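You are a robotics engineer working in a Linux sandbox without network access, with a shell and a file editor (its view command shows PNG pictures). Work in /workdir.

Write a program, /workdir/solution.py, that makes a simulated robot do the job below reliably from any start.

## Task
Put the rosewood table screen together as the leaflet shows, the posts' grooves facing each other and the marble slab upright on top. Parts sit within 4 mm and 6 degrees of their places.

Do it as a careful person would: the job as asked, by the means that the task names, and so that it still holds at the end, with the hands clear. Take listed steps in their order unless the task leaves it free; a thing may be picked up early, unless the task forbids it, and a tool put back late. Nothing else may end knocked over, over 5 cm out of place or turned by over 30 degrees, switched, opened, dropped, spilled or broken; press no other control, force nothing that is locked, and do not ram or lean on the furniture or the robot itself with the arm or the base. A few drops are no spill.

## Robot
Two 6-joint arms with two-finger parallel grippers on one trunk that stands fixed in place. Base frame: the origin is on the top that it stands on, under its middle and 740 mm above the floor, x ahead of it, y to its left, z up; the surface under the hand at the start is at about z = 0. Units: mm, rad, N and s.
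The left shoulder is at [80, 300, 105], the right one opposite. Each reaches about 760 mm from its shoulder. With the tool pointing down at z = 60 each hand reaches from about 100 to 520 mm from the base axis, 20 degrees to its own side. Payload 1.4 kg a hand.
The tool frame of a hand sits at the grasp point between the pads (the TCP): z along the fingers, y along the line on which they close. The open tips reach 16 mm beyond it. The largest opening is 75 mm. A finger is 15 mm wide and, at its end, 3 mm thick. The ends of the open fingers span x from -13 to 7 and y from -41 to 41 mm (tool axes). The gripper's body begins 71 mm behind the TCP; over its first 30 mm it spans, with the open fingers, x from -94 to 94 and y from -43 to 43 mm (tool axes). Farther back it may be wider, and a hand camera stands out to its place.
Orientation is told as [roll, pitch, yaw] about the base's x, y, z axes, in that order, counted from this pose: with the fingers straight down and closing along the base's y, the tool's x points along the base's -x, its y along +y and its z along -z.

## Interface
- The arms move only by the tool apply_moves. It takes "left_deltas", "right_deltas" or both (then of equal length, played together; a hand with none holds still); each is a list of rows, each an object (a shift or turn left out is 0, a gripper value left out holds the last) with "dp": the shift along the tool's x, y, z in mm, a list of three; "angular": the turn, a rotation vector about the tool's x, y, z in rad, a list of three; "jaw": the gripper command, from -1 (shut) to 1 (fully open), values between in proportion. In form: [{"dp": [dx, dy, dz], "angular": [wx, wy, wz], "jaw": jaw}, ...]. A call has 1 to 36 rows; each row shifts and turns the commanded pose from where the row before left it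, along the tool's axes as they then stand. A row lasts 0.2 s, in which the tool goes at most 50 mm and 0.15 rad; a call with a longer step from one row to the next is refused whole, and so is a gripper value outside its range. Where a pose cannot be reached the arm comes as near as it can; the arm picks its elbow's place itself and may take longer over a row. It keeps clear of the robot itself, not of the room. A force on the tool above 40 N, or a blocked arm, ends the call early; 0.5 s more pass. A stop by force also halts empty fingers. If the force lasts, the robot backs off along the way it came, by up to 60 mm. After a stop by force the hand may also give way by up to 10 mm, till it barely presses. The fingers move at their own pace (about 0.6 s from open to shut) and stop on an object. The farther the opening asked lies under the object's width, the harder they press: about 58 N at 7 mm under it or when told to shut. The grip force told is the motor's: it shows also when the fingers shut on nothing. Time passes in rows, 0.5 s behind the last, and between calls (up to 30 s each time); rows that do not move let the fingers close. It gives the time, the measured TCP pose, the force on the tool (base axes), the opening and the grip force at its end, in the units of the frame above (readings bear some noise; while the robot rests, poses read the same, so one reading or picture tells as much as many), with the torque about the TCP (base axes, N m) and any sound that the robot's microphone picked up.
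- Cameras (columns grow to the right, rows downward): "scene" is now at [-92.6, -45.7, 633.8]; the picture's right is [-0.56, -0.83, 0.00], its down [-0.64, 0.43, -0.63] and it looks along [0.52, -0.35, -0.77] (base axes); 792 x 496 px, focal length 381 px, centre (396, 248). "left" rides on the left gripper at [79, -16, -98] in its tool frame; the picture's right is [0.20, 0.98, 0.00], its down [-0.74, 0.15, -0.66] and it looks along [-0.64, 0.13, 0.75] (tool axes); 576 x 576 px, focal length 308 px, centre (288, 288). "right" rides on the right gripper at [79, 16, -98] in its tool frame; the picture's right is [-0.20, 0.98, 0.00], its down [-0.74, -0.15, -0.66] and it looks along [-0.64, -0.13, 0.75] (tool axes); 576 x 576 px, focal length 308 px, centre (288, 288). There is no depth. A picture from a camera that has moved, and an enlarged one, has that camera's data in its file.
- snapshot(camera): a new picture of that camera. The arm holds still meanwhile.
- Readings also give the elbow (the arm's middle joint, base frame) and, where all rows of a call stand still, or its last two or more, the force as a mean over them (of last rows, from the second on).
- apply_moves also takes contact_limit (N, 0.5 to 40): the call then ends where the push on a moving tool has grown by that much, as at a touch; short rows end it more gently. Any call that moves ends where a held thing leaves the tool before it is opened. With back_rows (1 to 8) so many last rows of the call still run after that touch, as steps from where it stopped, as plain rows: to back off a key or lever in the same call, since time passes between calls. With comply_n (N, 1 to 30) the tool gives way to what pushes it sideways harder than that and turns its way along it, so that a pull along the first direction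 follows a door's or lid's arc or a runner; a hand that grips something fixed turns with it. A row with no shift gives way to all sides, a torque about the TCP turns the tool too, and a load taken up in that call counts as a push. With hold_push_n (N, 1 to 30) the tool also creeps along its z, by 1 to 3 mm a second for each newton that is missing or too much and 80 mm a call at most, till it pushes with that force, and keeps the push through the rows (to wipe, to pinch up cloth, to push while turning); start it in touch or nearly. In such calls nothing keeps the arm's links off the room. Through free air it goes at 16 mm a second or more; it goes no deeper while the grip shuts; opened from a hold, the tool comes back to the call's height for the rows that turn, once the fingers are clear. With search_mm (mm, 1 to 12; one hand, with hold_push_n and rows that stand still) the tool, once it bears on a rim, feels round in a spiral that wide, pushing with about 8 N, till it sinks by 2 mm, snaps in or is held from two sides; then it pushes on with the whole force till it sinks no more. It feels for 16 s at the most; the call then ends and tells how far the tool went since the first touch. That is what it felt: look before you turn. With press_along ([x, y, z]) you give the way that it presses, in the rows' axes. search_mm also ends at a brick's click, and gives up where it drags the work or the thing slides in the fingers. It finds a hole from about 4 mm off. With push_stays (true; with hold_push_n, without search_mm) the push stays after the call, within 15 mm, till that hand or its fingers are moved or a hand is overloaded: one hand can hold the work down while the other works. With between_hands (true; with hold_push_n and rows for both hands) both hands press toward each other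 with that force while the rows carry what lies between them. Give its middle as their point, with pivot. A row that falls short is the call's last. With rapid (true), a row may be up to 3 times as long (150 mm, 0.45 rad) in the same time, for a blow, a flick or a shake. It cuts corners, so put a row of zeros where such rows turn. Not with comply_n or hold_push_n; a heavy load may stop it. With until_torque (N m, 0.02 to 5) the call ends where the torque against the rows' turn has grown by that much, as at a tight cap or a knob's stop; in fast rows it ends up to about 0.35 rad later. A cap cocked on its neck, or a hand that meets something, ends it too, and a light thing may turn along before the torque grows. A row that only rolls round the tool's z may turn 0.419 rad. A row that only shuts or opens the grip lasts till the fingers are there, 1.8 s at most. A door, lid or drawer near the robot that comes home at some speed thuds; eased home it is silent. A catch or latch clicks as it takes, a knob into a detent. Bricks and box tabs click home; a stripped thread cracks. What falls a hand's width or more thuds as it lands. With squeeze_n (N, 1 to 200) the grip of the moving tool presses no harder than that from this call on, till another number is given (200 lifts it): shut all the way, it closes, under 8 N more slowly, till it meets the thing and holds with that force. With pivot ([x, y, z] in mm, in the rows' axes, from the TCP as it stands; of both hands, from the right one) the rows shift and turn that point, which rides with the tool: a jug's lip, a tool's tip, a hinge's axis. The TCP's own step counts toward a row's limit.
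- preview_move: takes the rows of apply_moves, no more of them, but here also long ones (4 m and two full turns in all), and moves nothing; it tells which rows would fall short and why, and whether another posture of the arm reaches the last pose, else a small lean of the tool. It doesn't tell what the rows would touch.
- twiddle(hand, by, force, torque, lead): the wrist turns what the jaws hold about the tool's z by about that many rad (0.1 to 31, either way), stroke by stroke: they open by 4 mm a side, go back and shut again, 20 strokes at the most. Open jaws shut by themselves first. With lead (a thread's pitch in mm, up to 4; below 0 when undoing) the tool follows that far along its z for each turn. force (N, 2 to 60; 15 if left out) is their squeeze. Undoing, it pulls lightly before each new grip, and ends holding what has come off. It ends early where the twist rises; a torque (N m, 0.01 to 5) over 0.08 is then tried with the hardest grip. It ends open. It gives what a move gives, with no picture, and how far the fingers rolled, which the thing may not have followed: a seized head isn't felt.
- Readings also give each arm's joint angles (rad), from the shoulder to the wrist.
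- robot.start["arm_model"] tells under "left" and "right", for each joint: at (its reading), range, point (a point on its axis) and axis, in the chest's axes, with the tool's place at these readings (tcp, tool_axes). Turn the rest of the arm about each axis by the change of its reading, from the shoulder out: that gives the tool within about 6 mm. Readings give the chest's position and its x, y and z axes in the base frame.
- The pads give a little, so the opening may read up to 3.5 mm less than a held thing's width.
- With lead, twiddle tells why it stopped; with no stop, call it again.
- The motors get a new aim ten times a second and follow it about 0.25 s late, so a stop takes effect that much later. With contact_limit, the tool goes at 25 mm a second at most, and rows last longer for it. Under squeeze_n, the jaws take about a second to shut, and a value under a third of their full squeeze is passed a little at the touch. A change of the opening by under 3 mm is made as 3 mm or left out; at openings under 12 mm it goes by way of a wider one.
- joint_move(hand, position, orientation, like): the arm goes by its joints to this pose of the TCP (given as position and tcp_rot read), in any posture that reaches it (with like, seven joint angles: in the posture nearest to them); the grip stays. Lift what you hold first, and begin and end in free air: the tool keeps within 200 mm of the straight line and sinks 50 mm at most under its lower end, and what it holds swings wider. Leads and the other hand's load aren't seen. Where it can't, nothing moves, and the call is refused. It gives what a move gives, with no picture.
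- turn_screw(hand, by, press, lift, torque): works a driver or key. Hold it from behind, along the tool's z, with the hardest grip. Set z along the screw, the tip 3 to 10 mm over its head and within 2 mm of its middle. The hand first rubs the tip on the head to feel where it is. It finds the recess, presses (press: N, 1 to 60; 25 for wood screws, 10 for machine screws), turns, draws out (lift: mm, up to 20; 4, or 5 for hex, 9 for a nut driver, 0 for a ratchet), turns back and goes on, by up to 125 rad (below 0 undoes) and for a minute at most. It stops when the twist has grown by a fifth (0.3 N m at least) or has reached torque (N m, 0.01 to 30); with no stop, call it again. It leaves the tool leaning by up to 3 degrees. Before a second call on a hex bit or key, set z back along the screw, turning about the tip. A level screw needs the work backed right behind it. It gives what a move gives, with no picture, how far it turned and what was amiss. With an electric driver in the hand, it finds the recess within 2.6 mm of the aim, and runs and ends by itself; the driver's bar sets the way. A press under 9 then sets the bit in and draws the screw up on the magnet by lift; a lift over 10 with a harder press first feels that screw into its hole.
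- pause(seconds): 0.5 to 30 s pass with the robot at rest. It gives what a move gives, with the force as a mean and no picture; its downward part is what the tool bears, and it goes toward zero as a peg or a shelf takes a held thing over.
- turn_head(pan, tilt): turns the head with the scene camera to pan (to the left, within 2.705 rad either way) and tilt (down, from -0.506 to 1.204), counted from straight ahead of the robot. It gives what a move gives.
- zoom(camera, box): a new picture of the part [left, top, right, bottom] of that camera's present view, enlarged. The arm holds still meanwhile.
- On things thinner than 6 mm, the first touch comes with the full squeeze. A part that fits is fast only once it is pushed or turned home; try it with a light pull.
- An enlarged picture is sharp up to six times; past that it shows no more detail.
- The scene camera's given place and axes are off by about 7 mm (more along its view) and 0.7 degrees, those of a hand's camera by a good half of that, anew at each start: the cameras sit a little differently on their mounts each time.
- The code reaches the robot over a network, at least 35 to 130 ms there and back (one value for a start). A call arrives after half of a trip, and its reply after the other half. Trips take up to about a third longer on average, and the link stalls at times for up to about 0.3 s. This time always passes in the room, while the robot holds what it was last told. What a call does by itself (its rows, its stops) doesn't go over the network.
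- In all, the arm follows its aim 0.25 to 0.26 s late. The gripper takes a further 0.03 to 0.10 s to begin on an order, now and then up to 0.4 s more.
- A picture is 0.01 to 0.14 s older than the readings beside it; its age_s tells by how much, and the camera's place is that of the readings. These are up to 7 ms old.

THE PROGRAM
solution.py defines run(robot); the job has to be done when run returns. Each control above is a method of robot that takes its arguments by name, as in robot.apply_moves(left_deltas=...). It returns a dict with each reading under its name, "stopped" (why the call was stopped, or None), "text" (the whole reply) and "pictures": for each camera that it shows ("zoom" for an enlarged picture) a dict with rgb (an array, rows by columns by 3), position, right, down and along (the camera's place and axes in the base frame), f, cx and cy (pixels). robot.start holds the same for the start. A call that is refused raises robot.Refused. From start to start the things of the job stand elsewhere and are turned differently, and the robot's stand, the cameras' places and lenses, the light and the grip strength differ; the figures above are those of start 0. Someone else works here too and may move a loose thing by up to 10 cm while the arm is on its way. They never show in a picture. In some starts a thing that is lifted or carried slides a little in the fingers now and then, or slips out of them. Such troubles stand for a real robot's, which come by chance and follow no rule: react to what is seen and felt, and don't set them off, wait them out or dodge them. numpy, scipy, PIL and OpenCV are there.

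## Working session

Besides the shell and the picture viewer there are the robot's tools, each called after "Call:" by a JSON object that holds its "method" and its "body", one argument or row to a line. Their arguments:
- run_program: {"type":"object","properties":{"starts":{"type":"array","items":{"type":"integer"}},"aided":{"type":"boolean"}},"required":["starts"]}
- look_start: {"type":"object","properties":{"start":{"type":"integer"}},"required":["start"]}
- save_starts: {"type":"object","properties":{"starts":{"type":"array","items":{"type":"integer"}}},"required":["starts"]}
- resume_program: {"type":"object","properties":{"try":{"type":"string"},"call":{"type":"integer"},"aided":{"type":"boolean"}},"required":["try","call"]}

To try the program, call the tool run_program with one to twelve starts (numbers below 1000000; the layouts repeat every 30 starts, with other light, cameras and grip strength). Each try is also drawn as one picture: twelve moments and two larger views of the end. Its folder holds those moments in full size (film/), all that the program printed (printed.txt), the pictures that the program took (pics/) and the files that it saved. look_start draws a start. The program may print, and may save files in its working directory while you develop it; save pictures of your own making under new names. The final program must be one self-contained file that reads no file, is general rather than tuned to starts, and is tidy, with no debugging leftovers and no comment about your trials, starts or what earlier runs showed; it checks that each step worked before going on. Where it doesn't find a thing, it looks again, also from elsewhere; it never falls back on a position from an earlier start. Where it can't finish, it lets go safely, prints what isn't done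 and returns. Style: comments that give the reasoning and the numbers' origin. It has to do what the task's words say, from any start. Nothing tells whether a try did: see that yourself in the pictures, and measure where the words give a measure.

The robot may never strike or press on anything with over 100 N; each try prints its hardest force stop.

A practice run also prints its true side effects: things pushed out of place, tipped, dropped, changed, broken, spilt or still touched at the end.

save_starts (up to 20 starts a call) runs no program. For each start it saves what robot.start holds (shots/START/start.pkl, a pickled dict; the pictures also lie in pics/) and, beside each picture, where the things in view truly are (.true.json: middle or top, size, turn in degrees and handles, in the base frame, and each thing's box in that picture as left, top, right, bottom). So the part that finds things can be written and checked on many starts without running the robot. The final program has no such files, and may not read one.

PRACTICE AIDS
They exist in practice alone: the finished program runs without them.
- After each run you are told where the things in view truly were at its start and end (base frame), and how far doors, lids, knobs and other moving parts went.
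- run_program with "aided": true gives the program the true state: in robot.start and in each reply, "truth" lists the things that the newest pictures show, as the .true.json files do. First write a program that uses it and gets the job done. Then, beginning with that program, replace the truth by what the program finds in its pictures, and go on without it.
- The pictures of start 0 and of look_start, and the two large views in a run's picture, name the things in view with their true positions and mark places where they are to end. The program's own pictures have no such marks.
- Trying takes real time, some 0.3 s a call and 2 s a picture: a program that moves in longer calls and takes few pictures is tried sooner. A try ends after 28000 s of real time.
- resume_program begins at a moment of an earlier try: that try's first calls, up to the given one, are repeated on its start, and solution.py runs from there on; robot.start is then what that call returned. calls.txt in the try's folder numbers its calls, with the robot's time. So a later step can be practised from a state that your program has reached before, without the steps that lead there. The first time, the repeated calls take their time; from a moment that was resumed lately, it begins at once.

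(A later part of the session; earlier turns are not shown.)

```bash
cd /workdir/dev; ./lg 61_start170 540 620 "jaw"; sed -n 60,125p ../src/b_parts.py
```

```text
[540] fit 269 c540 s stand True 0.54/0.54 sh0.58 f 1144 [0. -0.2 -0. 0. 0. 0. ]
[540] fit 270 c540 s post1 True 0.63/0.62/0.62/0.62 sh0.61 f 1144 [-0. 0. -0.1 -0.1 0. 0. ]
[540] fit 271 c540 s post2 True 0.72/0.73/0.73/0.74 sh0.85 f 1144 [-0. -0. -0.1 0.1 -0.2 -0.4]
[540] fit 272 c540 s rail True 0.79/0.80/0.79 sh0.43 f 1144 [-0.4 0.1 0. 0. -0. 0.1]
[540] ## c540 1320s plan(0s) slab:r -> slab tilt 58 drop 0
[544] fit 273 c544 r holder True 0.72/0.88 sh0.08 f 308 [-1.6 -0.4 -0.7 -0.1 0.2 0. ]
[544] fit 274 c544 r slab True 0.77/0.77/0.87 sh0.18 f 308 [-0.1 0. 0. -0.1 -0. -0.1]
[545] line to [388.1 10.9 176.8] miss [-0.2 0.7 2.2] F [2.8 0.8 1.4] w 29.9
[546] fit 275 c546 r holder True 0.83/0.87 sh0.14 f 308 [0.1 0.9 0.4 0.1 -0.1 0.1]
[546] fit 276 c546 r slab True 0.79/0.91/0.93 sh0.27 f 308 [0.1 0. 0. 0. 0. 0. ]
[547] line to [388.1 11.1 166.8] miss [0.2 -0.7 0.3] F [-0.3 -0.3 0.7] w 29.9
[547] settled [0.2 -0.7 0.3] rot [-0.2 0.1 0. ] F [-0.3 -0.3 0.7]
[548] line to [388.1 11.1 154.8] miss [1. -1.1 0.6] F [0.7 -0.2 0.5] w 29.9
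[550] line to [387.7 11.3 179.5] miss [-0.3 -0.8 0.7] F [0.5 -1.3 -4.3] w 13.8
[551] line to [387.7 11.3 195.5] miss [-1.2 -0.8 0. ] F [-0.7 -0.2 -5. ] w 13.8
[552] fit 277 c552 r slab True 0.84/0.86/0.87 sh0.35 f 355 [-0.1 -0.9 0.1 -0.3 0. 0. ]
[553] fit 278 c553 s post1 True 0.63/0.64/0.63/0.64 sh0.61 f 1160 [-0. 0. 0. 0. 0.1 0.2]
[553] fit 279 c553 s post2 True 0.68/0.69/0.69/0.70 sh0.85 f 1160 [-0. -0. -0. 0.1 -0.2 -0.4]
[553] fit 280 c553 s stand True 0.56/0.56 sh0.58 f 1160 [0. 0. -0. -0. 0. 0.]
[557] fit 281 c557 r slab True 0.87/0.88/0.89 sh0.35 f 362 [0.1 -0.2 0. -0.1 0. -0. ]
[558] fit 282 c558 s stand True 0.59/0.59 sh0.47 f 1157 [0. 0. -0. 0. -0. 0.]
[559] line to [316.7 -198.6 314.8] miss [-0.3 -1.1 -2.5] F [0.4 -0.6 -3.8] w 13.8
[560] fit 283 c560 r slab True 0.86/0.91/0.89 sh0.35 f 362 [0.1 -0.1 0. -0. -0. -0. ]
[561] fit 284 c561 s stand True 0.59/0.59 sh0.45 f 1157 [0. 0. -0. 0. -0. 0.]
[561] tops [73.8 0. ] [-74.4 -0.2]
[562] line to [310.6 -197.1 312.8] miss [-0.9 0.1 -1.1] F [1.3 2.6 -0.4] w 13.8
[563] line to [310.6 -197.1 312.8] miss [-1.4 -2. -0.3] F [0.6 0.4 -0.5] w 13.8
[564] line to [310.6 -197.1 312.8] miss [0.6 0.1 0.8] F [-0.1 2. 0. ] w 13.8
[564] settled [0.6 0.3 0.8] rot [-0. 0. 0.1] F [-0.1 2. 0. ]
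[565] fit 285 c565 s slab True 0.93/0.93/0.95 sh0.06 f 752 [0.1 -2.4 -0.2 -0.4 -0.1 -0.4]
[565] fit 286 c565 s stand True 0.60/0.60 sh0.46 f 752 [0. 0.1 -0. -0. -0. 0. ]
[566] fit 287 c566 r slab True 0.85/0.87/0.93 sh0.35 f 308 [0.1 0. 0.1 0. -0. -0. ]
[567] fit 288 c567 s stand True 0.57/0.57 sh0.46 f 1157 [-0. -0. -0. 0. -0. -0.]
[567] tops [73.8 0. ] [-74.4 -0.2]
[568] line to [310.7 -196.8 312.7] miss [0.1 1.6 -0.5] F [0.4 1.4 -0.1] w 13.8
[569] line to [310.7 -196.8 312.7] miss [-0.5 -0.4 0.3] F [0.6 2.9 0.4] w 13.8
[569] settled [-0.3 -0.5 0.2] rot [0.1 -0.1 -0. ] F [0.6 2.9 0.4]
[569] tops [73.8 0. ] [-74.4 -0.2]
[570] line to [310.7 -196.8 299.7] miss [0. -1.1 -0.1] F [0.8 0.7 -0.2] w 13.8
[571] line to [306.8 -195.8 290.7] miss [-1. -1.4 -4.4] F [1.2 1.5 1.2] w 13.8
[572] line to [306.8 -195.8 296.1] miss [0.7 -1.9 1.7] F [1.1 1.5 0.6] w 13.8
[572] ## rub 2.9 [-3.2 -3.1 -5.4] -> [1.5 -2.2 -3.2]
[573] line to [304.9 -195.3 293.9] miss [-0.8 -0.5 -0.8] F [1.8 0.4 -1. ] w 13.8
[574] line to [304.9 -195.3 293.9] miss [0.4 -0.1 0.9] F [0. 1.4 0. ] w 13.8
[574] ## rub 2.9 [-0.4 -1.6 -3.2] -> [0.9 0.2 -2.1]
[575] line to [305.5 -192.9 292.8] miss [-0.1 0. -1. ] F [-0.1 2.3 0.9] w 13.8
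[576] line to [305.5 -192.9 292.8] miss [0.9 -0.6 0.4] F [-1.2 1. 1.5] w 13.8
[576] ## rub 2.9 [1.6 2.6 -2.1] -> [0.7 -0.6 -1.9]
[577] line to [305.5 -192.9 290.7] miss [-0.1 0.7 -2.1] F [0.8 1.7 0.3] w 13.8
[578] line to [304.2 -197.7 293.1] miss [-1.1 0.7 0.3] F [0.3 2.1 -0.9] w 13.8
[579] line to [304.2 -197.7 293.1] miss [-0. 0.9 0.4] F [-1.3 2.2 1.7] w 13.8
[579] ## rub 2.9 [-2.1 -4.4 -2.5] -> [0.4 1.5 -1.9]
[580] line to [302.5 -194.6 292.6] miss [-1. 0.9 -0.1] F [1.1 1.2 0.4] w 13.8
[581] line to [302.5 -194.6 292.6] miss [-0. -0.1 1.3] F [0.6 1.2 0.6] w 13.8
[581] ## rub 3.9 [-1.4 4.6 -1.9] -> [0.3 0.2 -0.5]
[582] line to [312.2 -197.2 282.3] miss [-4. 2.3 -11.3] F [-1.6 -0.2 3. ] w 13.8
[583] line to [312.2 -197.2 293.9] miss [-1.9 0.7 -2.2] F [-0.1 -1.6 -1.3] w 13.8
[583] ## rub 1.9 [-11.3 -0.4 -11.6] -> [-3.6 -0.7 -13.9]
[584] line to [312.2 -197.2 296.1] miss [-0.8 0.9 -0.6] F [1. -1.1 1.7] w 13.8
[584] ## rub 2.9 [-3.6 -0.7 -13.9] -> [-1. 0.4 -14.4]
[585] line to [312.2 -197.2 296.7] miss [-0.4 0.5 0.2] F [0.4 -3.3 -0.4] w 13.8
[585] ## rub 3.9 [-1. 0.4 -14.4] -> [-0.4 0.1 -14.2]
[585] ## c585 The slab does not go home.
[586] line to [312.6 -197.8 311.7] miss [-1.8 -1.6 1.5] F [0.6 0. -4.7] w 13.8
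[588] fit 289 c588 s stand risenFalse 0.55/0.54 sh0.43 f 1223 [0. 0.1 -0. -0. 0. -0. ]
[589] line to [312.6 -197.8 327.7] miss [-0.8 -0.9 0.3] F [-0.8 -1.9 -6.1] w 13.8
[590] ## slab slid 4.0
[590] fit 290 c590 r slab True-MOVED 0.48/0.50/0.82 sh0.35 f 368 [8.9 0.7 4.1 0.3 -3. -0.2]
[591] fit 291 c591 s post1 True 0.67/0.66/0.67/0.66 sh0.32 f 1160 [0. -0. -0. 0. 0.1 -0.3]
[591] fit 292 c591 s post2 True 0.67/0.70/0.69/0.70 sh0.87 f 1160 [0. 0.1 -0. -0.1 -0.3 -0.3]
[591] fit 293 c591 s stand True 0.54/0.54 sh0.48 f 1160 [0.1 0.2 0. -0. 0. -0. ]
[594] fit 294 c594 r slab True 0.82/0.88/0.89 sh0.35 f 350 [1.4 0.1 0.6 0. -0.6 -0. ]
[595] fit 295 c595 s stand True 0.54/0.54 sh0.48 f 1157 [0. -0. 0. -0. 0. 0.]
[596] line to [315.8 -197.9 315.4] miss [-0.7 0.2 -0.7] F [0.9 2.8 0.6] w 13.8
[597] fit 296 c597 r slab True 0.79/0.92/0.87 sh0.35 f 308 [0.8 0. 0.4 0. -0.3 -0. ]
[598] fit 297 c598 s stand True 0.54/0.55 sh0.47 f 1157 [-0. 0. 0. -0. 0. 0.]
[598] tops [73.8 0.1] [-74.7 0.2]
[599] line to [309.6 -196. 313.2] miss [-0.2 0.1 -1.4] F [0.3 0.8 -0.7] w 13.8
[600] line to [309.6 -196. 313.2] miss [0.2 -0. 0.3] F [1.2 1.2 -0.6] w 13.8
[601] line to [309.6 -196. 313.2] miss [-0.3 -0.3 -1. ] F [0. 1.9 -0.6] w 13.8
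[601] settled [-0.7 0. -0.9] rot [-0.2 0.2 0. ] F [0. 1.9 -0.6]
[602] fit 298 c602 s slab True 0.91/0.92/0.92 sh0.05 f 727 [0.7 -0.6 0.3 -0.1 -0.3 -0.2]
[602] fit 299 c602 s stand True 0.60/0.60 sh0.45 f 727 [0.1 -0.1 0. -0. 0. -0. ]
[603] fit 300 c603 r slab True 0.79/0.92/0.93 sh0.35 f 308 [0.1 0.1 0.1 0.1 -0. -0. ]
[604] fit 301 c604 s stand True 0.54/0.54 sh0.46 f 1157 [-0.1 0.1 0. 0. 0. 0. ]
[604] tops [73.8 0.1] [-74.7 0.2]
[605] line to [309.7 -195.8 312.9] miss [-0.2 0.6 0.4] F [0.5 1.3 -1.1] w 13.8
[606] line to [309.7 -195.8 312.9] miss [-1.6 -0.1 -0.1] F [0.2 1.8 -1.3] w 13.8
[607] line to [309.7 -195.8 312.9] miss [1.1 -1.9 1.1] F [2. 1. -1.3] w 13.8
[608] line to [309.7 -195.8 312.9] miss [1.1 -0.6 1. ] F [-0.4 0.7 -0.1] w 13.8
[608] settled [2.2 -0.7 0.6] rot [0.3 -0.4 0.1] F [-0.4 0.7 -0.1]
[608] tops [73.8 0.1] [-74.7 0.2]
[609] line to [309.7 -195.8 299.9] miss [-1.3 -0.2 -5.5] F [-0.2 2.5 2.5] w 13.8
[610] line to [309.7 -195.8 304.5] miss [-0.6 -1.2 0. ] F [1. 2.2 -0.4] w 13.8
[610] ## rub 2.9 [-4.7 -3.6 -4.6] -> [-1. -1.3 -4.4]
[611] line to [311.6 -196.4 304.3] miss [-0.5 1.6 -1.6] F [0.2 1.8 -0.4] w 13.8
[612] line to [311.6 -196.4 304.3] miss [2.3 1.8 6.5] F [-0.3 2.9 0.4] w 13.8
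[612] ## rub 2.9 [0.9 -1.9 -4.4] -> [6.1 3.9 0.7]
[613] line to [307.7 -195.3 290.9] miss [-0.3 1.5 -1.4] F [0.9 1.1 -1.4] w 13.8
[614] line to [317.5 -198. 282.6] miss [-1.7 0.6 0.9] F [-0.1 -2.8 -3.3] w 13.8
[615] line to [315.9 -197.7 269.2] miss [-0. 2.2 -1.3] F [1.2 0.6 -1.3] w 13.8
[616] line to [315.9 -197.7 255.4] miss [0.7 2.3 -2.2] F [1.7 0.2 -0.6] w 13.8
[617] line to [315.9 -197.7 241.7] miss [0.4 1.7 -2.2] F [0.8 2.5 0.2] w 13.8
[618] line to [315.9 -197.7 227.9] miss [-0.5 3. -2.5] F [0.3 0.9 -0.9] w 13.8
[619] line to [316.4 -200.7 230.4] miss [0. 1.1 -0.3] F [-0.2 0.4 0.3] w 13.8
                 carving=both(both(ovals, X), Y))


def rail_shape():
    section = [(y * side, z) for side in (-1, 1) for y, z in ((7.8, 0), (9, 1.2), (9, 14.8), (7.8, 16))]
    return Shape([prism(section, X, (-68.2, 68.2)),
                  chamfered(TENON_X, 4, (0, RAIL_HEIGHT), (1.3, 2), (1.3, 2))], 'rosewood', rounded=[0])


def slab_shape():
    return Shape([box((-67.8, 67.8), (-7, 7), (0, SLAB_HEIGHT)),
                  chamfered(TENON_X, 4, (0, 70), below=(1.3, 2.5))], 'rosewood')


def holder_shape():
    """x from the brackets toward the slab, origin on the table under the panel."""
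    return Shape([box((-71.7, 64.6), (-86, 86), (0, HOLDER_TOP))], 'boxwood')


def leaflet_shape():
    """An easel, y away from the reader, origin under the middle of its front edge."""
    ridge = [np.multiply(LEAFLET_TOP, k / 6) for k in range(7)] + [(193, 0)]
    slices = [np.unique(prism([a, b, (b[0], 0), (a[0], 0)], X, (-210, 210)), axis=0)
              for a, b in zip(ridge, ridge[1:])]
    return Shape(slices, 'paper', step=8.0)


SHAPES = {'stand': stand_shape(), 'post': post_shape(), 'bracket': bracket_shape(),
          'panel': panel_shape(), 'rail': rail_shape(), 'slab': slab_shape(),
          'holder': holder_shape(), 'leaflet': leaflet_shape()}


def kind_of(name):
    """Things and seats of one kind are told apart by a number: 'post1', 'post2'."""
    return name.rstrip('0123456789')


def shape_of(name):
    return SHAPES[kind_of(name)]


# How things rest on the table, with the middle of their footprint over the origin.
# The first is how a thing is delivered or set down; the others come only of a fall.
FLAT = shift(0, PANEL_HEIGHT / 2, 4) @ turn(X, 90 * DEG)
RESTS = {'post': [shift(53.5, 0, 9 + roll % 2) @ turn(Y, -90 * DEG) @ turn(Z, roll * 90 * DEG) for roll in range(4)],
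         'bracket': [shift(z=14)] + [shift(24, 0, height) @ turn(Y, -90 * DEG) @ turn(Z, roll * DEG)
                                     for roll, height in ((90, 4), (-90, 4), (180, 18))],
         'panel': [np.eye(4), shift(-PANEL_HEIGHT / 2, 0, TENON_X) @ turn(Y, 90 * DEG), FLAT],
         **{kind: [np.eye(4)] for kind in ('stand', 'rail', 'holder', 'leaflet')}}

# Where the parts stand in the holder as it is delivered.
SLOTS = {**{f'bracket{n + 1}': shift(-48, y, HOLDER_TOP) for n, y in enumerate((-60, -20, 20, 60))},
         'panel': shift(0, 0, 6) @ turn(Z, 90 * DEG), 'slab': shift(46.4, 0, 6) @ turn(Z, 90 * DEG)}

# Where they belong on the stand: grooves and straight edges face inward.
SEATS = {'post1': shift(POST_X, 0, FOOT_TOP) @ turn(Z, np.pi), 'post2': shift(-POST_X, 0, FOOT_TOP),
         **{f'bracket{n + 1}': shift(x * POST_X, y * BRACKET_Y, FOOT_TOP) @ turn(Z, -y * 90 * DEG)
            for n, (x, y) in enumerate(((1, 1), (-1, 1), (1, -1), (-1, -1)))},
         'panel': shift(z=FOOT_TOP), 'rail': shift(z=FOOT_TOP + PANEL_HEIGHT),
         'slab': shift(z=FOOT_TOP + PANEL_HEIGHT + RAIL_HEIGHT)}
PLACES = {'holder': SLOTS, 'stand': SEATS}
BARS = ('panel', 'rail', 'slab')    # these slide down the posts' grooves
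ORDER = ('post', 'bracket', *BARS)

# How far a part travels from the mouth of its mortise or grooves down to its seat.
TRAVEL = {'post': 18.0, 'bracket': 14.0, 'panel': POST_LENGTH, 'rail': POST_LENGTH - PANEL_HEIGHT,
```

```bash
cd /workdir; cat src/i_eyes.py
```

```text
# ---------------------------------------------------------------------------------------------
# Looking
# ---------------------------------------------------------------------------------------------

# Share of a model's edges that a fit finds: 0.4 to 0.85 if it is true, by the light; at most 0.33
# after a wide search in a wrong place, and under 0.2 on the bare table.
FOUND, STILL_THERE = 0.45, 0.27
LIKELY = {'leaflet': 0.15, 'post': 0.62, 'rail': 0.62}    # colour scores worth a closer look; else 0.5
HEAD_TILT = 0.887      # shows the table from the robot's foot to the leaflet
THINGS = ('holder', 'leaflet1', 'leaflet2', 'stand', 'post1', 'post2', 'rail', *SLOTS)


def node_of(camera):
    return f'{camera} camera'


def verdict(fit):
    """Whether a thing is there by this fit: True, False, or None if too little of it shows."""
    if fit is None or fit.shown < 0.12 and fit.support < 0.6:
        return None
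    return True if fit.support > STILL_THERE else False if fit.shown > 0.3 else None


class Eyes:
    def __init__(self, robot, belief, arms):
        self.robot, self.belief, self.arms = robot, belief, arms
        self.lenses = {camera: View(node_of(camera), picture) for camera, picture in robot.start['pictures'].items()}
        self.mounts = {}
        self.contents = {'holder': SLOTS}    # what stands in the things that are yet to be found
        self.fallen = set()                  # kinds of which a part may lie any way up
        self.unproven = set()                # fallen posts, whose grooves may have been out of sight
        self.last_seen = {}                  # where the thing of each kind was that has gone last
        self.mirages = np.zeros((0, 3))      # middles of things that were not there after all
        # The mounts are off by some 7 mm and 0.7 degrees, the hands' by half of that; most along the view.
        belief.put('head', None, camera_pose(robot.start['pictures']['scene']), spread(0.3, 0.03))
        belief.put(node_of('scene'), 'head', np.eye(4), spread([4, 4, 8], 0.5))

    def mount(self, side):
        """Learn where a resting hand's camera is said to sit."""
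        picture = self.robot.snapshot(camera=side)['pictures'][side]
        self.mounts[side] = inverse(NOMINAL[side].tool(self.belief.joints[side])) @ camera_pose(picture)
        self.belief.put(node_of(side), side, self.mounts[side], spread([2.5, 2.5, 5], 0.3))

    def view(self, camera, window=None):
        if window is None:
            picture = self.robot.snapshot(camera=camera)['pictures'][camera]
        else:
            picture = self.robot.zoom(camera=camera, box=window)['pictures']['zoom']
        if camera in SIDES:
            joints = self.arms[camera].solve(camera_pose(picture) @ inverse(self.mounts[camera]))
            if np.isfinite(joints).all():
                self.arms[camera].note_joints(joints, self.belief.opening[camera])
        return View(node_of(camera), picture, window and self.lenses[camera].grey)

    def turn_head(self, pan, tilt=HEAD_TILT):
        self.robot.turn_head(pan=float(pan), tilt=float(tilt))
        picture = self.robot.snapshot(camera='scene')['pictures']['scene']
        self.belief.put('head', None, camera_pose(picture), spread(0.3, 0.03))
        return View(node_of('scene'), picture)

    def close_up(self, camera, points, margin):
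        """An enlarged view of these points of the base frame, with some mm round them."""
        lens = self.lenses[camera]
        seen = apply(inverse(self.belief.pose(lens.camera)), points)
        if camera == 'scene' and not lens.covers(seen, 25).all():
            x, y, z = points.mean(0) - self.belief.pose('head')[:3, 3]
            self.turn_head(np.arctan2(y, x), min(np.arctan2(-z, np.hypot(x, y)), 1.2))
            seen = apply(inverse(self.belief.pose(lens.camera)), points)
        pixels, border = lens.project(seen), margin * lens.focal / np.maximum(seen[:, 2:], 50)
        low, high = np.clip([(pixels - border).min(0), (pixels + border).max(0)], 0, lens.size)
        share = max(((high - low) / lens.size).max(), 1 / 5)
        if share > 0.9:
            return self.view(camera)
        low = np.clip((low + high - share * lens.size) / 2, 0, (1 - share) * lens.size)
        return self.view(camera, np.r_[low, low + share * lens.size].round().tolist())

    def corners(self, names):
        return np.vstack([apply(self.belief.pose(name), shape_of(name).corners) for name in names])

    def freedoms(self, name):
        """Covariances of how a thing may have moved, when it has: the likely way first."""
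        parent, pose = self.belief.parent[name], self.belief.local[name]
        if parent is None:
            slides, into = on_table(name, pose, 10, 6), adjoint(shift(*shape_of(name).centre))
            return [slides] + [0.5 * slides + into @ spread(5, 2.5) @ into.T] * (name == 'panel')    # it may lean
        if parent in SIDES:
            # Between the pads it slides downward, and hardly turns.  Seen edge on, it would fit
            # many a wrong pose if it were given more freedom.
            down = np.r_[unit(self.belief.pose(parent)[2, :3] * [1, 0, 1]), 0, 0, 0]
            slides = spread([0.8, 0.3, 0.8], np.array([0.5, 1.5, 0.5])) + 7 ** 2 * np.outer(down, down)
            return [adjoint(inverse(pose)) @ cov @ adjoint(inverse(pose)).T
                    for cov in (slides, spread([5, 0.3, 5], np.array([0.5, 4, 0.5])))]
        if parent == 'holder':    # its slots are wide enough to lean in
            return [spread([0.7, 0.8, 0.4], np.array([6, 1.5, 1.5])), spread([2, 2, 5], np.array([10, 4, 3]))]
        if name in BARS:    # they can push the posts aside, or bind
            return [spread([2.5, 1.2, height], np.array([1.2, 0.7, 0.7])) for height in (0.7, 15)]
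        splay = [spread(0.3, np.array([0.6, 3.0, 0.5]))] * (kind_of(name) == 'post')
        return [spread([0.6, 0.8, 3], 1.5), *splay, spread([0.6, 0.8, 6], 1.5)]

    def around(self, eye):
        """The bodies other than the camera's own housing."""
        return [(owner, body, pose) for owner, body, pose in self.belief.bodies()
                if not body.holds(apply(inverse(pose), eye[None, :3, 3]), 3.0)[0]]

    def model(self, view, name):
        """The thing with all that stands in it, and whatever may hide them in this view."""
        belief, family = self.belief, self.belief.family(name)
        members = [(shape_of(member), np.eye(4) if member == name else belief.local[member]) for member in family]
        eye = belief.pose(view.camera)
        others = [(body, inverse(eye) @ pose, 8.0 if owner in SIDES and node_of(owner) != view.camera else 1.0)
                  for owner, body, pose in self.around(eye) if owner not in family]
        return members, others

    def fit(self, view, name, slack_cov=0.0):
        members, others = self.model(view, name)
        expected = self.belief.relative(view.camera, name)[0]
        return fit_model(view, members, expected, self.belief.doubt(view.camera, name) + slack_cov, others)

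    def possible(self, view, name, fit):
        """A part cannot be lower than its slot or seat, however well some parallel edge there fits.

        A leaflet faces its reader; turned round, its model would fit the ruled lines of the print.
        """
        if kind_of(name) == 'leaflet':
            return inverse(fit.pose)[Y, 3] < 0
        parent = self.belief.parent[name]
        seats = [pose for seat, pose in PLACES.get(parent, {}).items() if kind_of(seat) == kind_of(name)]
        return not seats or (inverse(self.belief.relative(view.camera, parent)[0]) @ fit.pose - seats[0])[2, 3] > -6

    def is_pinned(self, view, name, fit):
        """The edges of a post or rail that lies would fit anywhere along it, so its ends have to show."""
        return (kind_of(name) not in ('post', 'rail') or self.belief.parent[name] is not None
                or ends_show(view, shape_of(name), fit.pose, [other[:2] for other in self.model(view, name)[1]]))

    def recognise(self, view, name):
        """Correct the belief by this view of a thing.  True, False, or None if too little shows."""
        if name == 'slab' and node_of(self.belief.parent[name]) == view.camera:
            if slide := slide_of(view, SHAPES[name], self.belief.relative(view.camera, name)[0]):
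                self.belief.local[name] = self.belief.local[name] @ shift(z=-slide)
                self.belief.loosen(name, spread([1, 0.2, 1.5], 0.3))
        freedoms = self.freedoms(name)
        self.belief.loosen(name, 0.04 ** 2 * freedoms[0])
        fit, taken = self.fit(view, name), 0.0
        # The grip tells that a held part is there.  Where it is, the head may judge only if much of it shows.
        held = self.belief.parent[name] in SIDES
        least, shown = STILL_THERE if held else FOUND, 0.45 if held and view.camera == node_of('scene') else 0.12
        for freedom in freedoms:
            moved = fit and self.fit(view, name, freedom)
            if (moved and moved.shown > shown and moved.support > least and self.possible(view, name, moved)
                    and outdoes(view, moved, fit)
                    and (gap(fit.pose, moved.pose)[0] < 10 or self.is_pinned(view, name, moved))):
                fit, taken = moved, freedom
        self.belief.loosen(name, taken)
        if verdict(fit):
            self.belief.observe(view.camera, name, fit.pose, fit.information)
        return verdict(fit)

    def view_of(self, camera, names):
        doubt = max(np.sqrt(self.belief.doubt(node_of(camera), name).diagonal()[:3].max()) for name in names)
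        points = self.corners([member for name in names for member in self.belief.family(name)])
        return self.close_up(camera, points, 14 + 2.5 * doubt)

    def look(self, camera, names):
        """Look at the things in one picture; tells for each whether it was there."""
        view = self.view_of(camera, names)
        return {name: self.recognise(view, name) for name in names}

    def has_risen(self, camera, name):
        """Whether a thing that should lie on the table is seen to have been pulled up."""
        view = self.close_up(camera, self.corners([name]), 40)
        down, up = self.fit(view, name), self.fit(view, name, spread([1.5, 1.5, 15], np.array([3, 3, 1])))
        return bool(down and up and outdoes(view, up, down) and (self.belief.pose(view.camera) @ up.pose)[2, 3] > 7)

    def notches(self, camera, name):
        """How clearly, from 0 to 1, the groove's notch shows in a standing post's top, for each quarter turn.

        The groove's long edges are dark on dark, and tell much less.
        """
        view, scores = self.view_of(camera, [name]), np.zeros(4)
        for quarter in range(4):
            if fit := self.fit(view, name, self.freedoms(name)[0]):
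                x, y, z = fit.edges.points.T
                notch = agreement(view, fit.pose, fit.edges)[(x > 0) & (np.abs(y) < 5) & (z > POST_LENGTH - 0.1)]
                scores[quarter] = notch.sum() / max(len(notch), 8)
            self.belief.relabel(name, turn(Z, 90 * DEG))
        return scores

    def forget(self, name):
        if self.belief.parent[name] is not None or kind_of(name) == 'bracket':
            self.fallen.add(kind_of(name))
        self.last_seen[kind_of(name)] = self.corners([name]).mean(0) * [1, 1, 0]
        self.contents[name] = {member: self.belief.local[member] for member in self.belief.family(name)[1:]}
        self.belief.drop(name)

    def refute(self, name):
        """Forget a thing that is not where it was believed to be; what was seen there may deceive again."""
        self.mirages = np.vstack([self.mirages, apply(self.belief.pose(name), shape_of(name).centre[None])])
        self.forget(name)

    def on_table(self):
        return [name for name in self.belief.things()
                if self.belief.parent[name] is None and kind_of(name) != 'leaflet']

    def forget_loose_parts(self):
        """When the work is stuck, one of them may have been taken for another."""
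        for name in self.on_table():
            if kind_of(name) in ORDER:
                self.forget(name)

    def review(self):
        """Look again at all that is known, and forget what has gone."""
        for name in self.on_table():
            view = self.view_of('scene', [name])
            if self.recognise(view, name) is False:
                self.refute(name)
                continue
            # Parts that stand in it are partly hidden: good enough to count them, not to measure them.
            for member in self.belief.family(name)[1:]:
                if verdict(self.fit(view, member)) is False and self.recognise(view, member) is False:
                    self.forget(member)

    def missing(self, kind=None):
        """The things to be looked for; what stands in a missing thing will be found with it."""
        elsewhere = [member for name, members in self.contents.items() if name not in self.belief.parent
                     for member in members]
        return [name for name in THINGS if kind in (None, kind_of(name))
                and name not in self.belief.parent and name not in elsewhere]

    def lacking(self):
        """A leaflet is only an obstacle, and one that the head cannot see is out of the way."""
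        return [name for name in self.missing() if kind_of(name) != 'leaflet']

    def suppose(self, name, parent, pose):
        self.belief.put(name, parent, pose, spread(0.1, 0.1))
        self.belief.loosen(name, self.freedoms(name)[-1])
        for member, place in self.contents.get(name, {}).items():
            self.belief.put(member, name, place, spread([0.7, 0.7, 0.3], 0.8))

    def credit(self, view, name, fit):
        """How strongly edges and colours speak for a fit; 0 if they leave doubt."""
        members, others = self.model(view, name)
        others = [(shape, fit.pose @ place) for shape, place in members[1:]] + [other[:2] for other in others]
        # A true fit matches by 0.7 or more.  A leaflet is printed all over, so there only the edges tell.
        match = 0.85 if kind_of(name) == 'leaflet' else colour_match(view, shape_of(name), fit.pose, others)
        # Colour makes up for the faint edges of dark wood; the light parts look just like their holder.
        colour = 0.4 * (match - 0.7) * (name == 'holder' or shape_of(name).colour != 'boxwood')
        middle = apply(self.belief.pose(view.camera) @ fit.pose, shape_of(name).centre[None])
        deceived = min((np.linalg.norm(self.mirages - middle, axis=1) < 25).sum(), 3)
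        if fit.support + colour < FOUND + 0.04 * deceived or match < 0.6:
            return 0.0
        # The empty slot has the panel's colour and edges like its own, but no carving.
        carving = agreement(view, fit.pose, fit.edges)[fit.edges.carved]
        if name == 'panel' and carving.sum() < 0.35 * carving.size + 4:
            return 0.0
        # Each edge that is found speaks for a model, and each that is missing against it.
        # A post that is taken end for end has nearly as many, but its match is 0.1 lower.
        return (fit.support - STILL_THERE) * fit.edges.weights.sum() + 200 * match

    def identify(self, camera, guesses):
        """Enlarge the place of these guesses (kind, parent, pose) and take the one that fits best.

        Returns the thing's name, or None, and whether it is sure.
        """
        belief = self.belief
        points = [apply(belief.pose(parent) @ pose, SHAPES[kind].corners) for kind, parent, pose in guesses]
        view, trials = self.close_up(camera, np.vstack(points), 30), []
        for kind, parent, pose in guesses:
            for name in self.missing(kind)[:1]:
                self.suppose(name, parent, pose)
                fit = self.fit(view, name)
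                if fit and fit.shown > 0.35 and self.possible(view, name, fit):
                    off = (belief.pose(view.camera) @ fit.pose - belief.pose(name))[:3] @ [*SHAPES[kind].centre, 1]
                    if credit := self.credit(view, name, fit):
                        trials.append((credit, fit, np.linalg.norm(off), name, parent, pose))
                belief.drop(name)
        if not trials:
            return None, False
        _, fit, distance, name, *place = max(trials, key=lambda trial: trial[0])
        self.suppose(name, *place)
        belief.observe(view.camera, name, fit.pose, fit.information)
        if kind_of(name) == 'post' and 'post' in self.fallen:
            self.unproven.add(name)
        # A fit that has come a long way may have stopped short of the truth; for a leaflet that will do.
        return name, (distance < 18 or kind_of(name) == 'leaflet') and self.is_pinned(view, name, fit)

    def try_usual_places(self, camera, kind):
        """A part that has got away may well be in a slot or seat, and look there like one that lies."""
        for parent, places in PLACES.items():
            for pose in (pose for seat, pose in places.items() if kind_of(seat) == kind):
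                taken = any(gap(pose, self.belief.local[name])[0] < 10 for name in self.belief.family(parent)[1:])
                if parent in self.belief.parent and kind in self.fallen and self.missing(kind) and not taken:
                    poses = pose @ turn(Z, np.arange(4 if kind == 'post' else 1) * 90 * DEG)
                    self.identify(camera, [(kind, parent, turned) for turned in poses])
        if kind == 'panel' and kind in self.fallen and self.missing(kind):
            self.try_carving(camera)

    def try_carving(self, camera):
        """A fallen panel may lie on the holder or lean on anything; its carving tells how."""
        view = self.close_up(camera, self.last_seen['panel'][None], 130)
        poses = [max(self.belief.pose(view.camera) @ pose @ PANEL_TURNS, key=lambda pose: pose[2, Z])
                 for pose in carved_faces(view)]
        if guesses := [('panel', None, pose) for pose in poses if -20 < pose[2] @ [*SHAPES['panel'].centre, 1] < 100]:
            self.identify(camera, guesses)

    def ground_panel(self):
        """One view leaves the height of a fallen panel in doubt, but it rests on the table or the holder."""
        belief, skin = self.belief, SHAPES['panel'].skin
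        for _ in range(3):
            pose = belief.pose('panel')
            footprint = apply(inverse(belief.pose('holder')) @ pose, skin) * [1, 1, 0]
            over = SHAPES['holder'].holds(footprint + 10 * UP, -3.0)
            heights = apply(pose, skin)[:, 2] - HOLDER_TOP * over
            if abs(heights.min()) < 8:
                rate = np.r_[pose[2, :3], np.cross(skin[heights.argmin()], pose[2, :3])]
                belief.observe(None, 'panel', shift(z=-heights.min()) @ pose, np.outer(rate, rate) / 0.5 ** 2)

    def survey(self):
        """Search the whole table with the head's camera."""
        if not self.lacking():
            return
        shots = [(self.turn_head(pan), self.belief.pose('head')) for pan in (0.35, -0.7)]
        for kind in dict.fromkeys(map(kind_of, THINGS)):
            self.try_usual_places('scene', kind)
            for view, head in shots:
                self.comb('scene', view, head @ self.belief.local[view.camera], kind)

    def glance(self, side):
        """Take in all that a hand's camera sees."""
        view = self.view(side)
        for name in self.on_table():
            self.recognise(view, name)
        for kind in dict.fromkeys(map(kind_of, self.lacking())):
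            self.try_usual_places(side, kind)
            self.comb(side, view, self.belief.pose(view.camera), kind)

    def in_sight(self, side, q, points):
        """For each posture, which points the hand's camera would see well."""
        cameras = self.belief.linkage(side).tool(q) @ self.mounts[side]
        rays = points - cameras[:, None, :3, 3]
        seen, distance = rays @ cameras[:, :3, :3], np.linalg.norm(rays, axis=2)
        # The fingers cover the lower half of the picture.
        return (self.lenses[side].covers(seen, 110) & (seen[..., 1] < 0)
                & (distance < 420) & (rays[..., 2] < -0.55 * distance))

    def hidden(self, points):
        """Which of the points the head's camera cannot see."""
        eye = self.belief.pose(node_of('scene'))[:3, 3]
        hidden = np.zeros(len(points), bool)
        for _, body, pose in self.belief.bodies():
            hidden |= body.hides(apply(inverse(pose), eye[None])[0], apply(inverse(pose), points), 5.0)
            hidden &= ~body.holds(apply(inverse(pose), points), 5.0)
        return hidden

    def comb(self, camera, view, eye, kind):
        """Try the likeliest places for a missing kind of thing in one view."""
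        if not self.missing(kind):
            return
        covered = silhouettes(view, eye, [piece[1:] for piece in self.around(eye)], 1)
        found = [place for rest in self.rests(kind) for place in search(view, eye, covered, kind, rest)]
        found = [(score, pose, apply(pose, SHAPES[kind].centre[None])) for score, pose in found
                 if score > LIKELY.get(kind, 0.5)]
        tried = []
        # A thing that has fallen or been moved is seldom over 100 mm from where it was.
        for _, pose, centre in sorted(found, key=lambda place: max(
                np.linalg.norm(place[2] - self.last_seen.get(kind, place[2])) - 100, 0) / 300 - place[0]):
            if not self.missing(kind) or len(tried) > 2:
                break
            taken = any(shape_of(name).holds(apply(inverse(at), centre), 12.0)[0]
                        for name, at in self.belief.scene().items())
            if not taken and all(np.linalg.norm(centre - other) > 15 for other in tried):
                tried.append(centre)
                self.make_sure(camera, kind, pose)

    def make_sure(self, camera, kind, pose):
        """Identify what lies at a likely place; if that leaves doubt, once more from where the fit ended."""
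        for _ in range(2):
            name, sure = self.identify(camera, self.look_alikes(kind, pose))
            if sure or name is None:
                return
            kind, pose = kind_of(name), self.belief.pose(name)
            self.belief.drop(name)

    def rests(self, kind):
        return RESTS.get(kind, [])[:None if kind in self.fallen else 1]

    def look_alikes(self, kind, pose):
        """Guesses that show much the same patch of colour."""
        centre = shift(*(pose @ [*SHAPES[kind].centre, 1])[:2])
        if kind in ('holder', 'stand'):
            return [(kind, None, centre @ end @ inverse(centre) @ pose) for end in BOTH_WAYS]
        if kind not in ('post', 'rail'):
            return [(kind, None, pose)]
        length = pose[:3, Z if kind == 'post' else X]
        lying = centre @ turn(Z, np.arctan2(length[1], length[0]))
        return [('rail', None, lying)] + [('post', None, lying @ end @ rest)
                                          for rest in self.rests('post') for end in BOTH_WAYS]
```

```bash
cd /workdir/dev; for f in ../runs/0{47,48,49,50,51,52,53,54,55,56,57,61,63}_start*/printed.txt; do [ -f $f ] && grep -h -E "^sd|^p[12]" $f | tr ' ' '\n' | grep -E "^(pl|rl|sb)" | tr '\n' ' ' | sed "s|^|$(echo $f | cut -d/ -f3) |"; echo; done | grep . ; cat ../src/h_arm.py
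```

```text
047_start117 pll rll sbl 
047_start121 plr rlr rlr sbr 
047_start124 plr rlr sbr******** 
047_start128 plr rlr sbr**************** sbr 
047_start133 plr rlr sbr 
048_start132 plr rlr> rlr sbr* 
048_start136 plr rlr*** sbl 
048_start140 plr rlr sbr** 
048_start141 plr rll> rlr sbr 
048_start142 plr rlr sbr 
048_start143 plr rlr sbr 
048_start145 plr rlr rlr sbr 
048_start149 plr rlr sbr 
049_start150 plr rlr********* sbr 
049_start151 plr rlr rlr rlr sbr 
049_start152 plr rlr 
049_start153 pll rlr sbr sbr 
049_start154 plr rlr sbr** 
049_start155 plr rlr rlr sbl sbr** 
049_start156 plr rlr> rlr sbr 
049_start157 plr rlr sbr 
049_start158 plr rlr sbr 
053_start150 plr plr> plr> plr> plr> plr> plr> 
053_start151 plr pll> plr> plr 
053_start154 plr pll> plr> plr 
053_start155 plr pll> pll> plr 
053_start156 plr plr> plr> plr 
057_start161 pll rlr rlr sbr 
057_start162 plr rlr sbr 
057_start163 plr rlr sbr 
057_start166 plr rlr sbl*** 
057_start167 plr rlr sbr 
057_start169 plr rlr sbr**** 
061_start170 plr rlr sbr********** 
061_start172 plr rlr sbr 
061_start173 plr rlr sbr 
061_start174 plr rlr sbr sbr 
061_start175 plr rlr rlr rlr rlr sbr 
061_start176 plr rlr> rlr sbr 
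061_start177 pll rll sbl sbl 
061_start178 plr rlr rlr** sbr** 
061_start179 plr rlr sbr 
063_start181 plr rlr 
063_start182 plr rlr** sbr sbr 
063_start183 pll rlr sbr sbr 
# ---------------------------------------------------------------------------------------------
# Moving an arm
# ---------------------------------------------------------------------------------------------

MOST_ROWS = 36
CREEP = 3.0            # mm a row; at this even pace the joints' friction stays the same
RUN_UP = 12.0          # mm of such motion after which the friction has settled
# N mm per rad, from pressing on the table.  The wrist is little more than a hinge.
STIFFNESS = np.array([80e3, 80e3, 80e3, 8e3, 8e3, 8e3])
# rad by which friction holds each joint short of its aim, and more for each N m that it bears;
# from moving the joints to and fro.
FRICTION = np.array([4, 3, 4, 5, 5, 5]) / 1000
FRICTION_PER_TORQUE = np.array([0, 1.2, 0.3, 0, 0, 0]) / 1000


class Arm:
    """Goals are true poses of the tool.  The aim sent to the motors differs from the goal by the
    believed error of the readings, and by a lead that makes up for friction and sag."""

    def __init__(self, robot, belief, side):
        self.robot, self.belief, self.side, self.nominal = robot, belief, side, NOMINAL[side]
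        self.mirror = np.array([-1, 1, 1, 1, -1, -1]) if side == 'left' else np.ones(6)
        self.squeezing = False
        self.restart(robot.start)
        # At the start the fingertips are within some millimetres of where they are read.
        belief.observe(None, side, self.aim, np.diag([1, 1, 1, 0, 0, 0]) / 4.0 ** 2)

    def reading(self, reply):
        rotation = Rotation.from_euler('xyz', reply[f'{self.side}_tcp_rot']).as_matrix()
        return make_pose(rotation, reply[f'{self.side}_position']) @ FINGERS_DOWN

    def solve(self, poses):
        """The joint readings that go with readings of the tool's pose."""
        return self.nominal.joints(poses, planning=False)

    def restart(self, reply):
        """At the start, after a stop and after falling short, the robot aims at where the arm is."""
        self.aim = self.reading(reply)
        self.note(reply)
        self.goal, self.heading, self.lead = self.joints(), np.zeros(6), np.zeros(6)

    def note(self, reply):
        """Take in a reply.  Joint and tool readings bear separate noise, so both are used."""
        told = np.array(reply[f'{self.side}_joint angles'])
        told = self.mirror * np.r_[told[[0, 1, 3, 4]], np.pi / 2 - told[5], -told[6]]
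        solved = self.solve(self.reading(reply))
        self.note_joints(told if np.isnan(solved).any() else (told + solved) / 2,
                         reply[f'{self.side}_gripper_width'])

    def note_joints(self, joints, opening):
        self.belief.read_arm(self.side, joints, self.solve(self.aim), opening)

    def pose(self):
        return self.belief.pose(self.side)

    def joints(self):
        return self.belief.joints[self.side]

    def opening(self):
        return self.belief.opening[self.side]

    def check(self, reply):
        if reply['stopped']:
            self.restart(reply)
            raise Trouble(f"the {self.side} arm was {reply['stopped']}")
        if 'short by' in reply['text']:
            self.restart(reply)
        self.note(reply)

    def play(self, rows):
        self.check(self.robot.apply_moves(**{f'{self.side}_deltas': rows}))

    def anchor(self):
        """Rows only add to the robot's own aim, which is not told; a joint move sets it outright."""
        q = self.goal * self.mirror
        with contextlib.suppress(self.robot.Refused):
            self.check(self.robot.joint_move(
                hand=self.side, position=self.aim[:3, 3].tolist(),
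                orientation=Rotation.from_matrix((self.aim @ FINGERS_DOWN)[:3, :3]).as_euler('xyz').tolist(),
                like=[q[0], q[1], 0.0, q[2], q[3], np.pi / 2 - q[4], -q[5]]))

    def set_opening(self, opening):
        self.squeezing = opening == 0
        self.play([{'jaw': 2 * opening / WIDEST - 1}])

    def bracing(self, q, newtons, point):
        """The lead with which this point of the tool pushes straight up, without moving."""
        links = self.nominal.links(q)
        point = links[-1][:3] @ [*point, 1]
        return newtons / STIFFNESS * [np.cross(link[:3, axis], point - link[:3, 3])[2]
                                      for link, axis in zip(links, JOINT_AXES)]

    def follow(self, way, push=0.0, point=(0, 0, 0)):
        """Lead the joints through these readings, one to a row, and push a point of the tool down."""
        aims = [self.aim]
        for q in way:
            # Friction changes sides as soon as a joint turns back.
            self.heading, self.goal = np.clip(self.heading + (q - self.goal) / 0.002, -1, 1), q
            friction = FRICTION + FRICTION_PER_TORQUE * np.abs(self.belief.torques(self.side, q))
            q = (q + self.lead + friction * self.heading
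                 + self.bracing(q, *self.belief.load[self.side]) - self.bracing(q, push, point))
            aim = self.nominal.tool(np.clip(q, JOINT_LOW + 0.005, JOINT_HIGH - 0.005))
            aims.extend(straight(aims[-1], aim, 45.0, 0.145))
        motions = [untwist(inverse(a) @ b).tolist() for a, b in zip(aims, aims[1:])]
        for first in range(0, len(motions), MOST_ROWS):
            self.aim = aims[:first + MOST_ROWS + 1][-1]
            self.play([{'dp': motion[:3], 'angular': motion[3:]} for motion in motions[first:first + MOST_ROWS]])

    def joints_for(self, goal):
        """What the joints will read when the tool is truly at the goal."""
        q = self.joints()
        for _ in range(2):
            q = self.belief.linkage(self.side, q).joints(goal, planning=False)
            if slack(q) < -0.02:
                raise Trouble(f'a pose is out of reach of the {self.side} arm')
        return q

    def line(self, goals, step=CREEP, push=0.0, point=(0, 0, 0)):
        """Go straight to one goal or through several, at this many mm a row, pushing a point down."""
        corners = [self.goal, *map(self.joints_for, np.reshape(goals, (-1, 4, 4)))]
        way = []
        for a, b in zip(corners, corners[1:]):
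            poses = straight(self.nominal.tool(a), self.nominal.tool(b), step, step / 100)
            way += [*self.solve(poses[:-1]), b]
        self.follow([q for q in way if np.isfinite(q).all()], push, point)

    def swing(self, corners):
        """Go through these joint readings, all joints evenly; only for free air."""
        self.lead = np.zeros(6)
        for corner in corners:
            self.follow(self.nominal.between(self.goal, corner, 30))
        self.anchor()

    def rear(self):
        """Raise the hand by some 40 mm: straight up, or else by the shoulder, which can always do so."""
        way = self.nominal.joints(shift(z=np.arange(8.0, 41, 8)) @ self.nominal.tool(self.goal))
        if slack(way).min() < 0.05:
            way = self.nominal.between(self.goal, self.goal - [0, 0.12, 0, 0, 0, 0], 8)
        self.follow(way)

    def travel(self, space, q, skin, margins):
        """Go round the obstacles to these joint angles, keeping the widest margin that allows it."""
        for margin in margins:
            corners = space.route(self.joints(), q, skin, margin)
            if corners:
                self.swing(corners)
                return True
        return False

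    def miss(self, goal, point=(0, 0, 0)):
        """From where this point of the tool is, to where it should be."""
        return (goal - self.pose())[:3] @ [*point, 1]

    def learn(self, goal, share=1.0):
        """Add a share of what the joints fall short of the goal to the lead."""
        self.lead = np.clip(self.lead + share * (self.joints_for(goal) - self.joints()), -0.06, 0.06)

    def settle(self, goal, back, tolerance, point=(0, 0, 0)):
        """Come to the goal from the direction `back`, until the point is true across that direction.

        Friction is known only roughly.  Arriving just as the arm will go on makes what is left of
        it repeat, so that the lead can take it out.  Every move also scatters by up to 1 mm, so
        later rounds count for less.
        """
        far = np.inf
        for share in (1.0, 0.7, 0.5, 0.5):
            self.line([shift(*RUN_UP * unit(back)) @ goal, goal])
            miss = self.miss(goal, point)
            before, far = far, np.linalg.norm(miss)
            if far > max(8.0, 0.7 * before):
                self.lead = np.zeros(6)
                raise Trouble(f'the {self.side} arm is held back')
            close = np.linalg.norm(np.cross(miss, unit(back))) < tolerance and far < 2 * tolerance
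            self.learn(goal, 0.5 if close else share)
            if close:
                return
```

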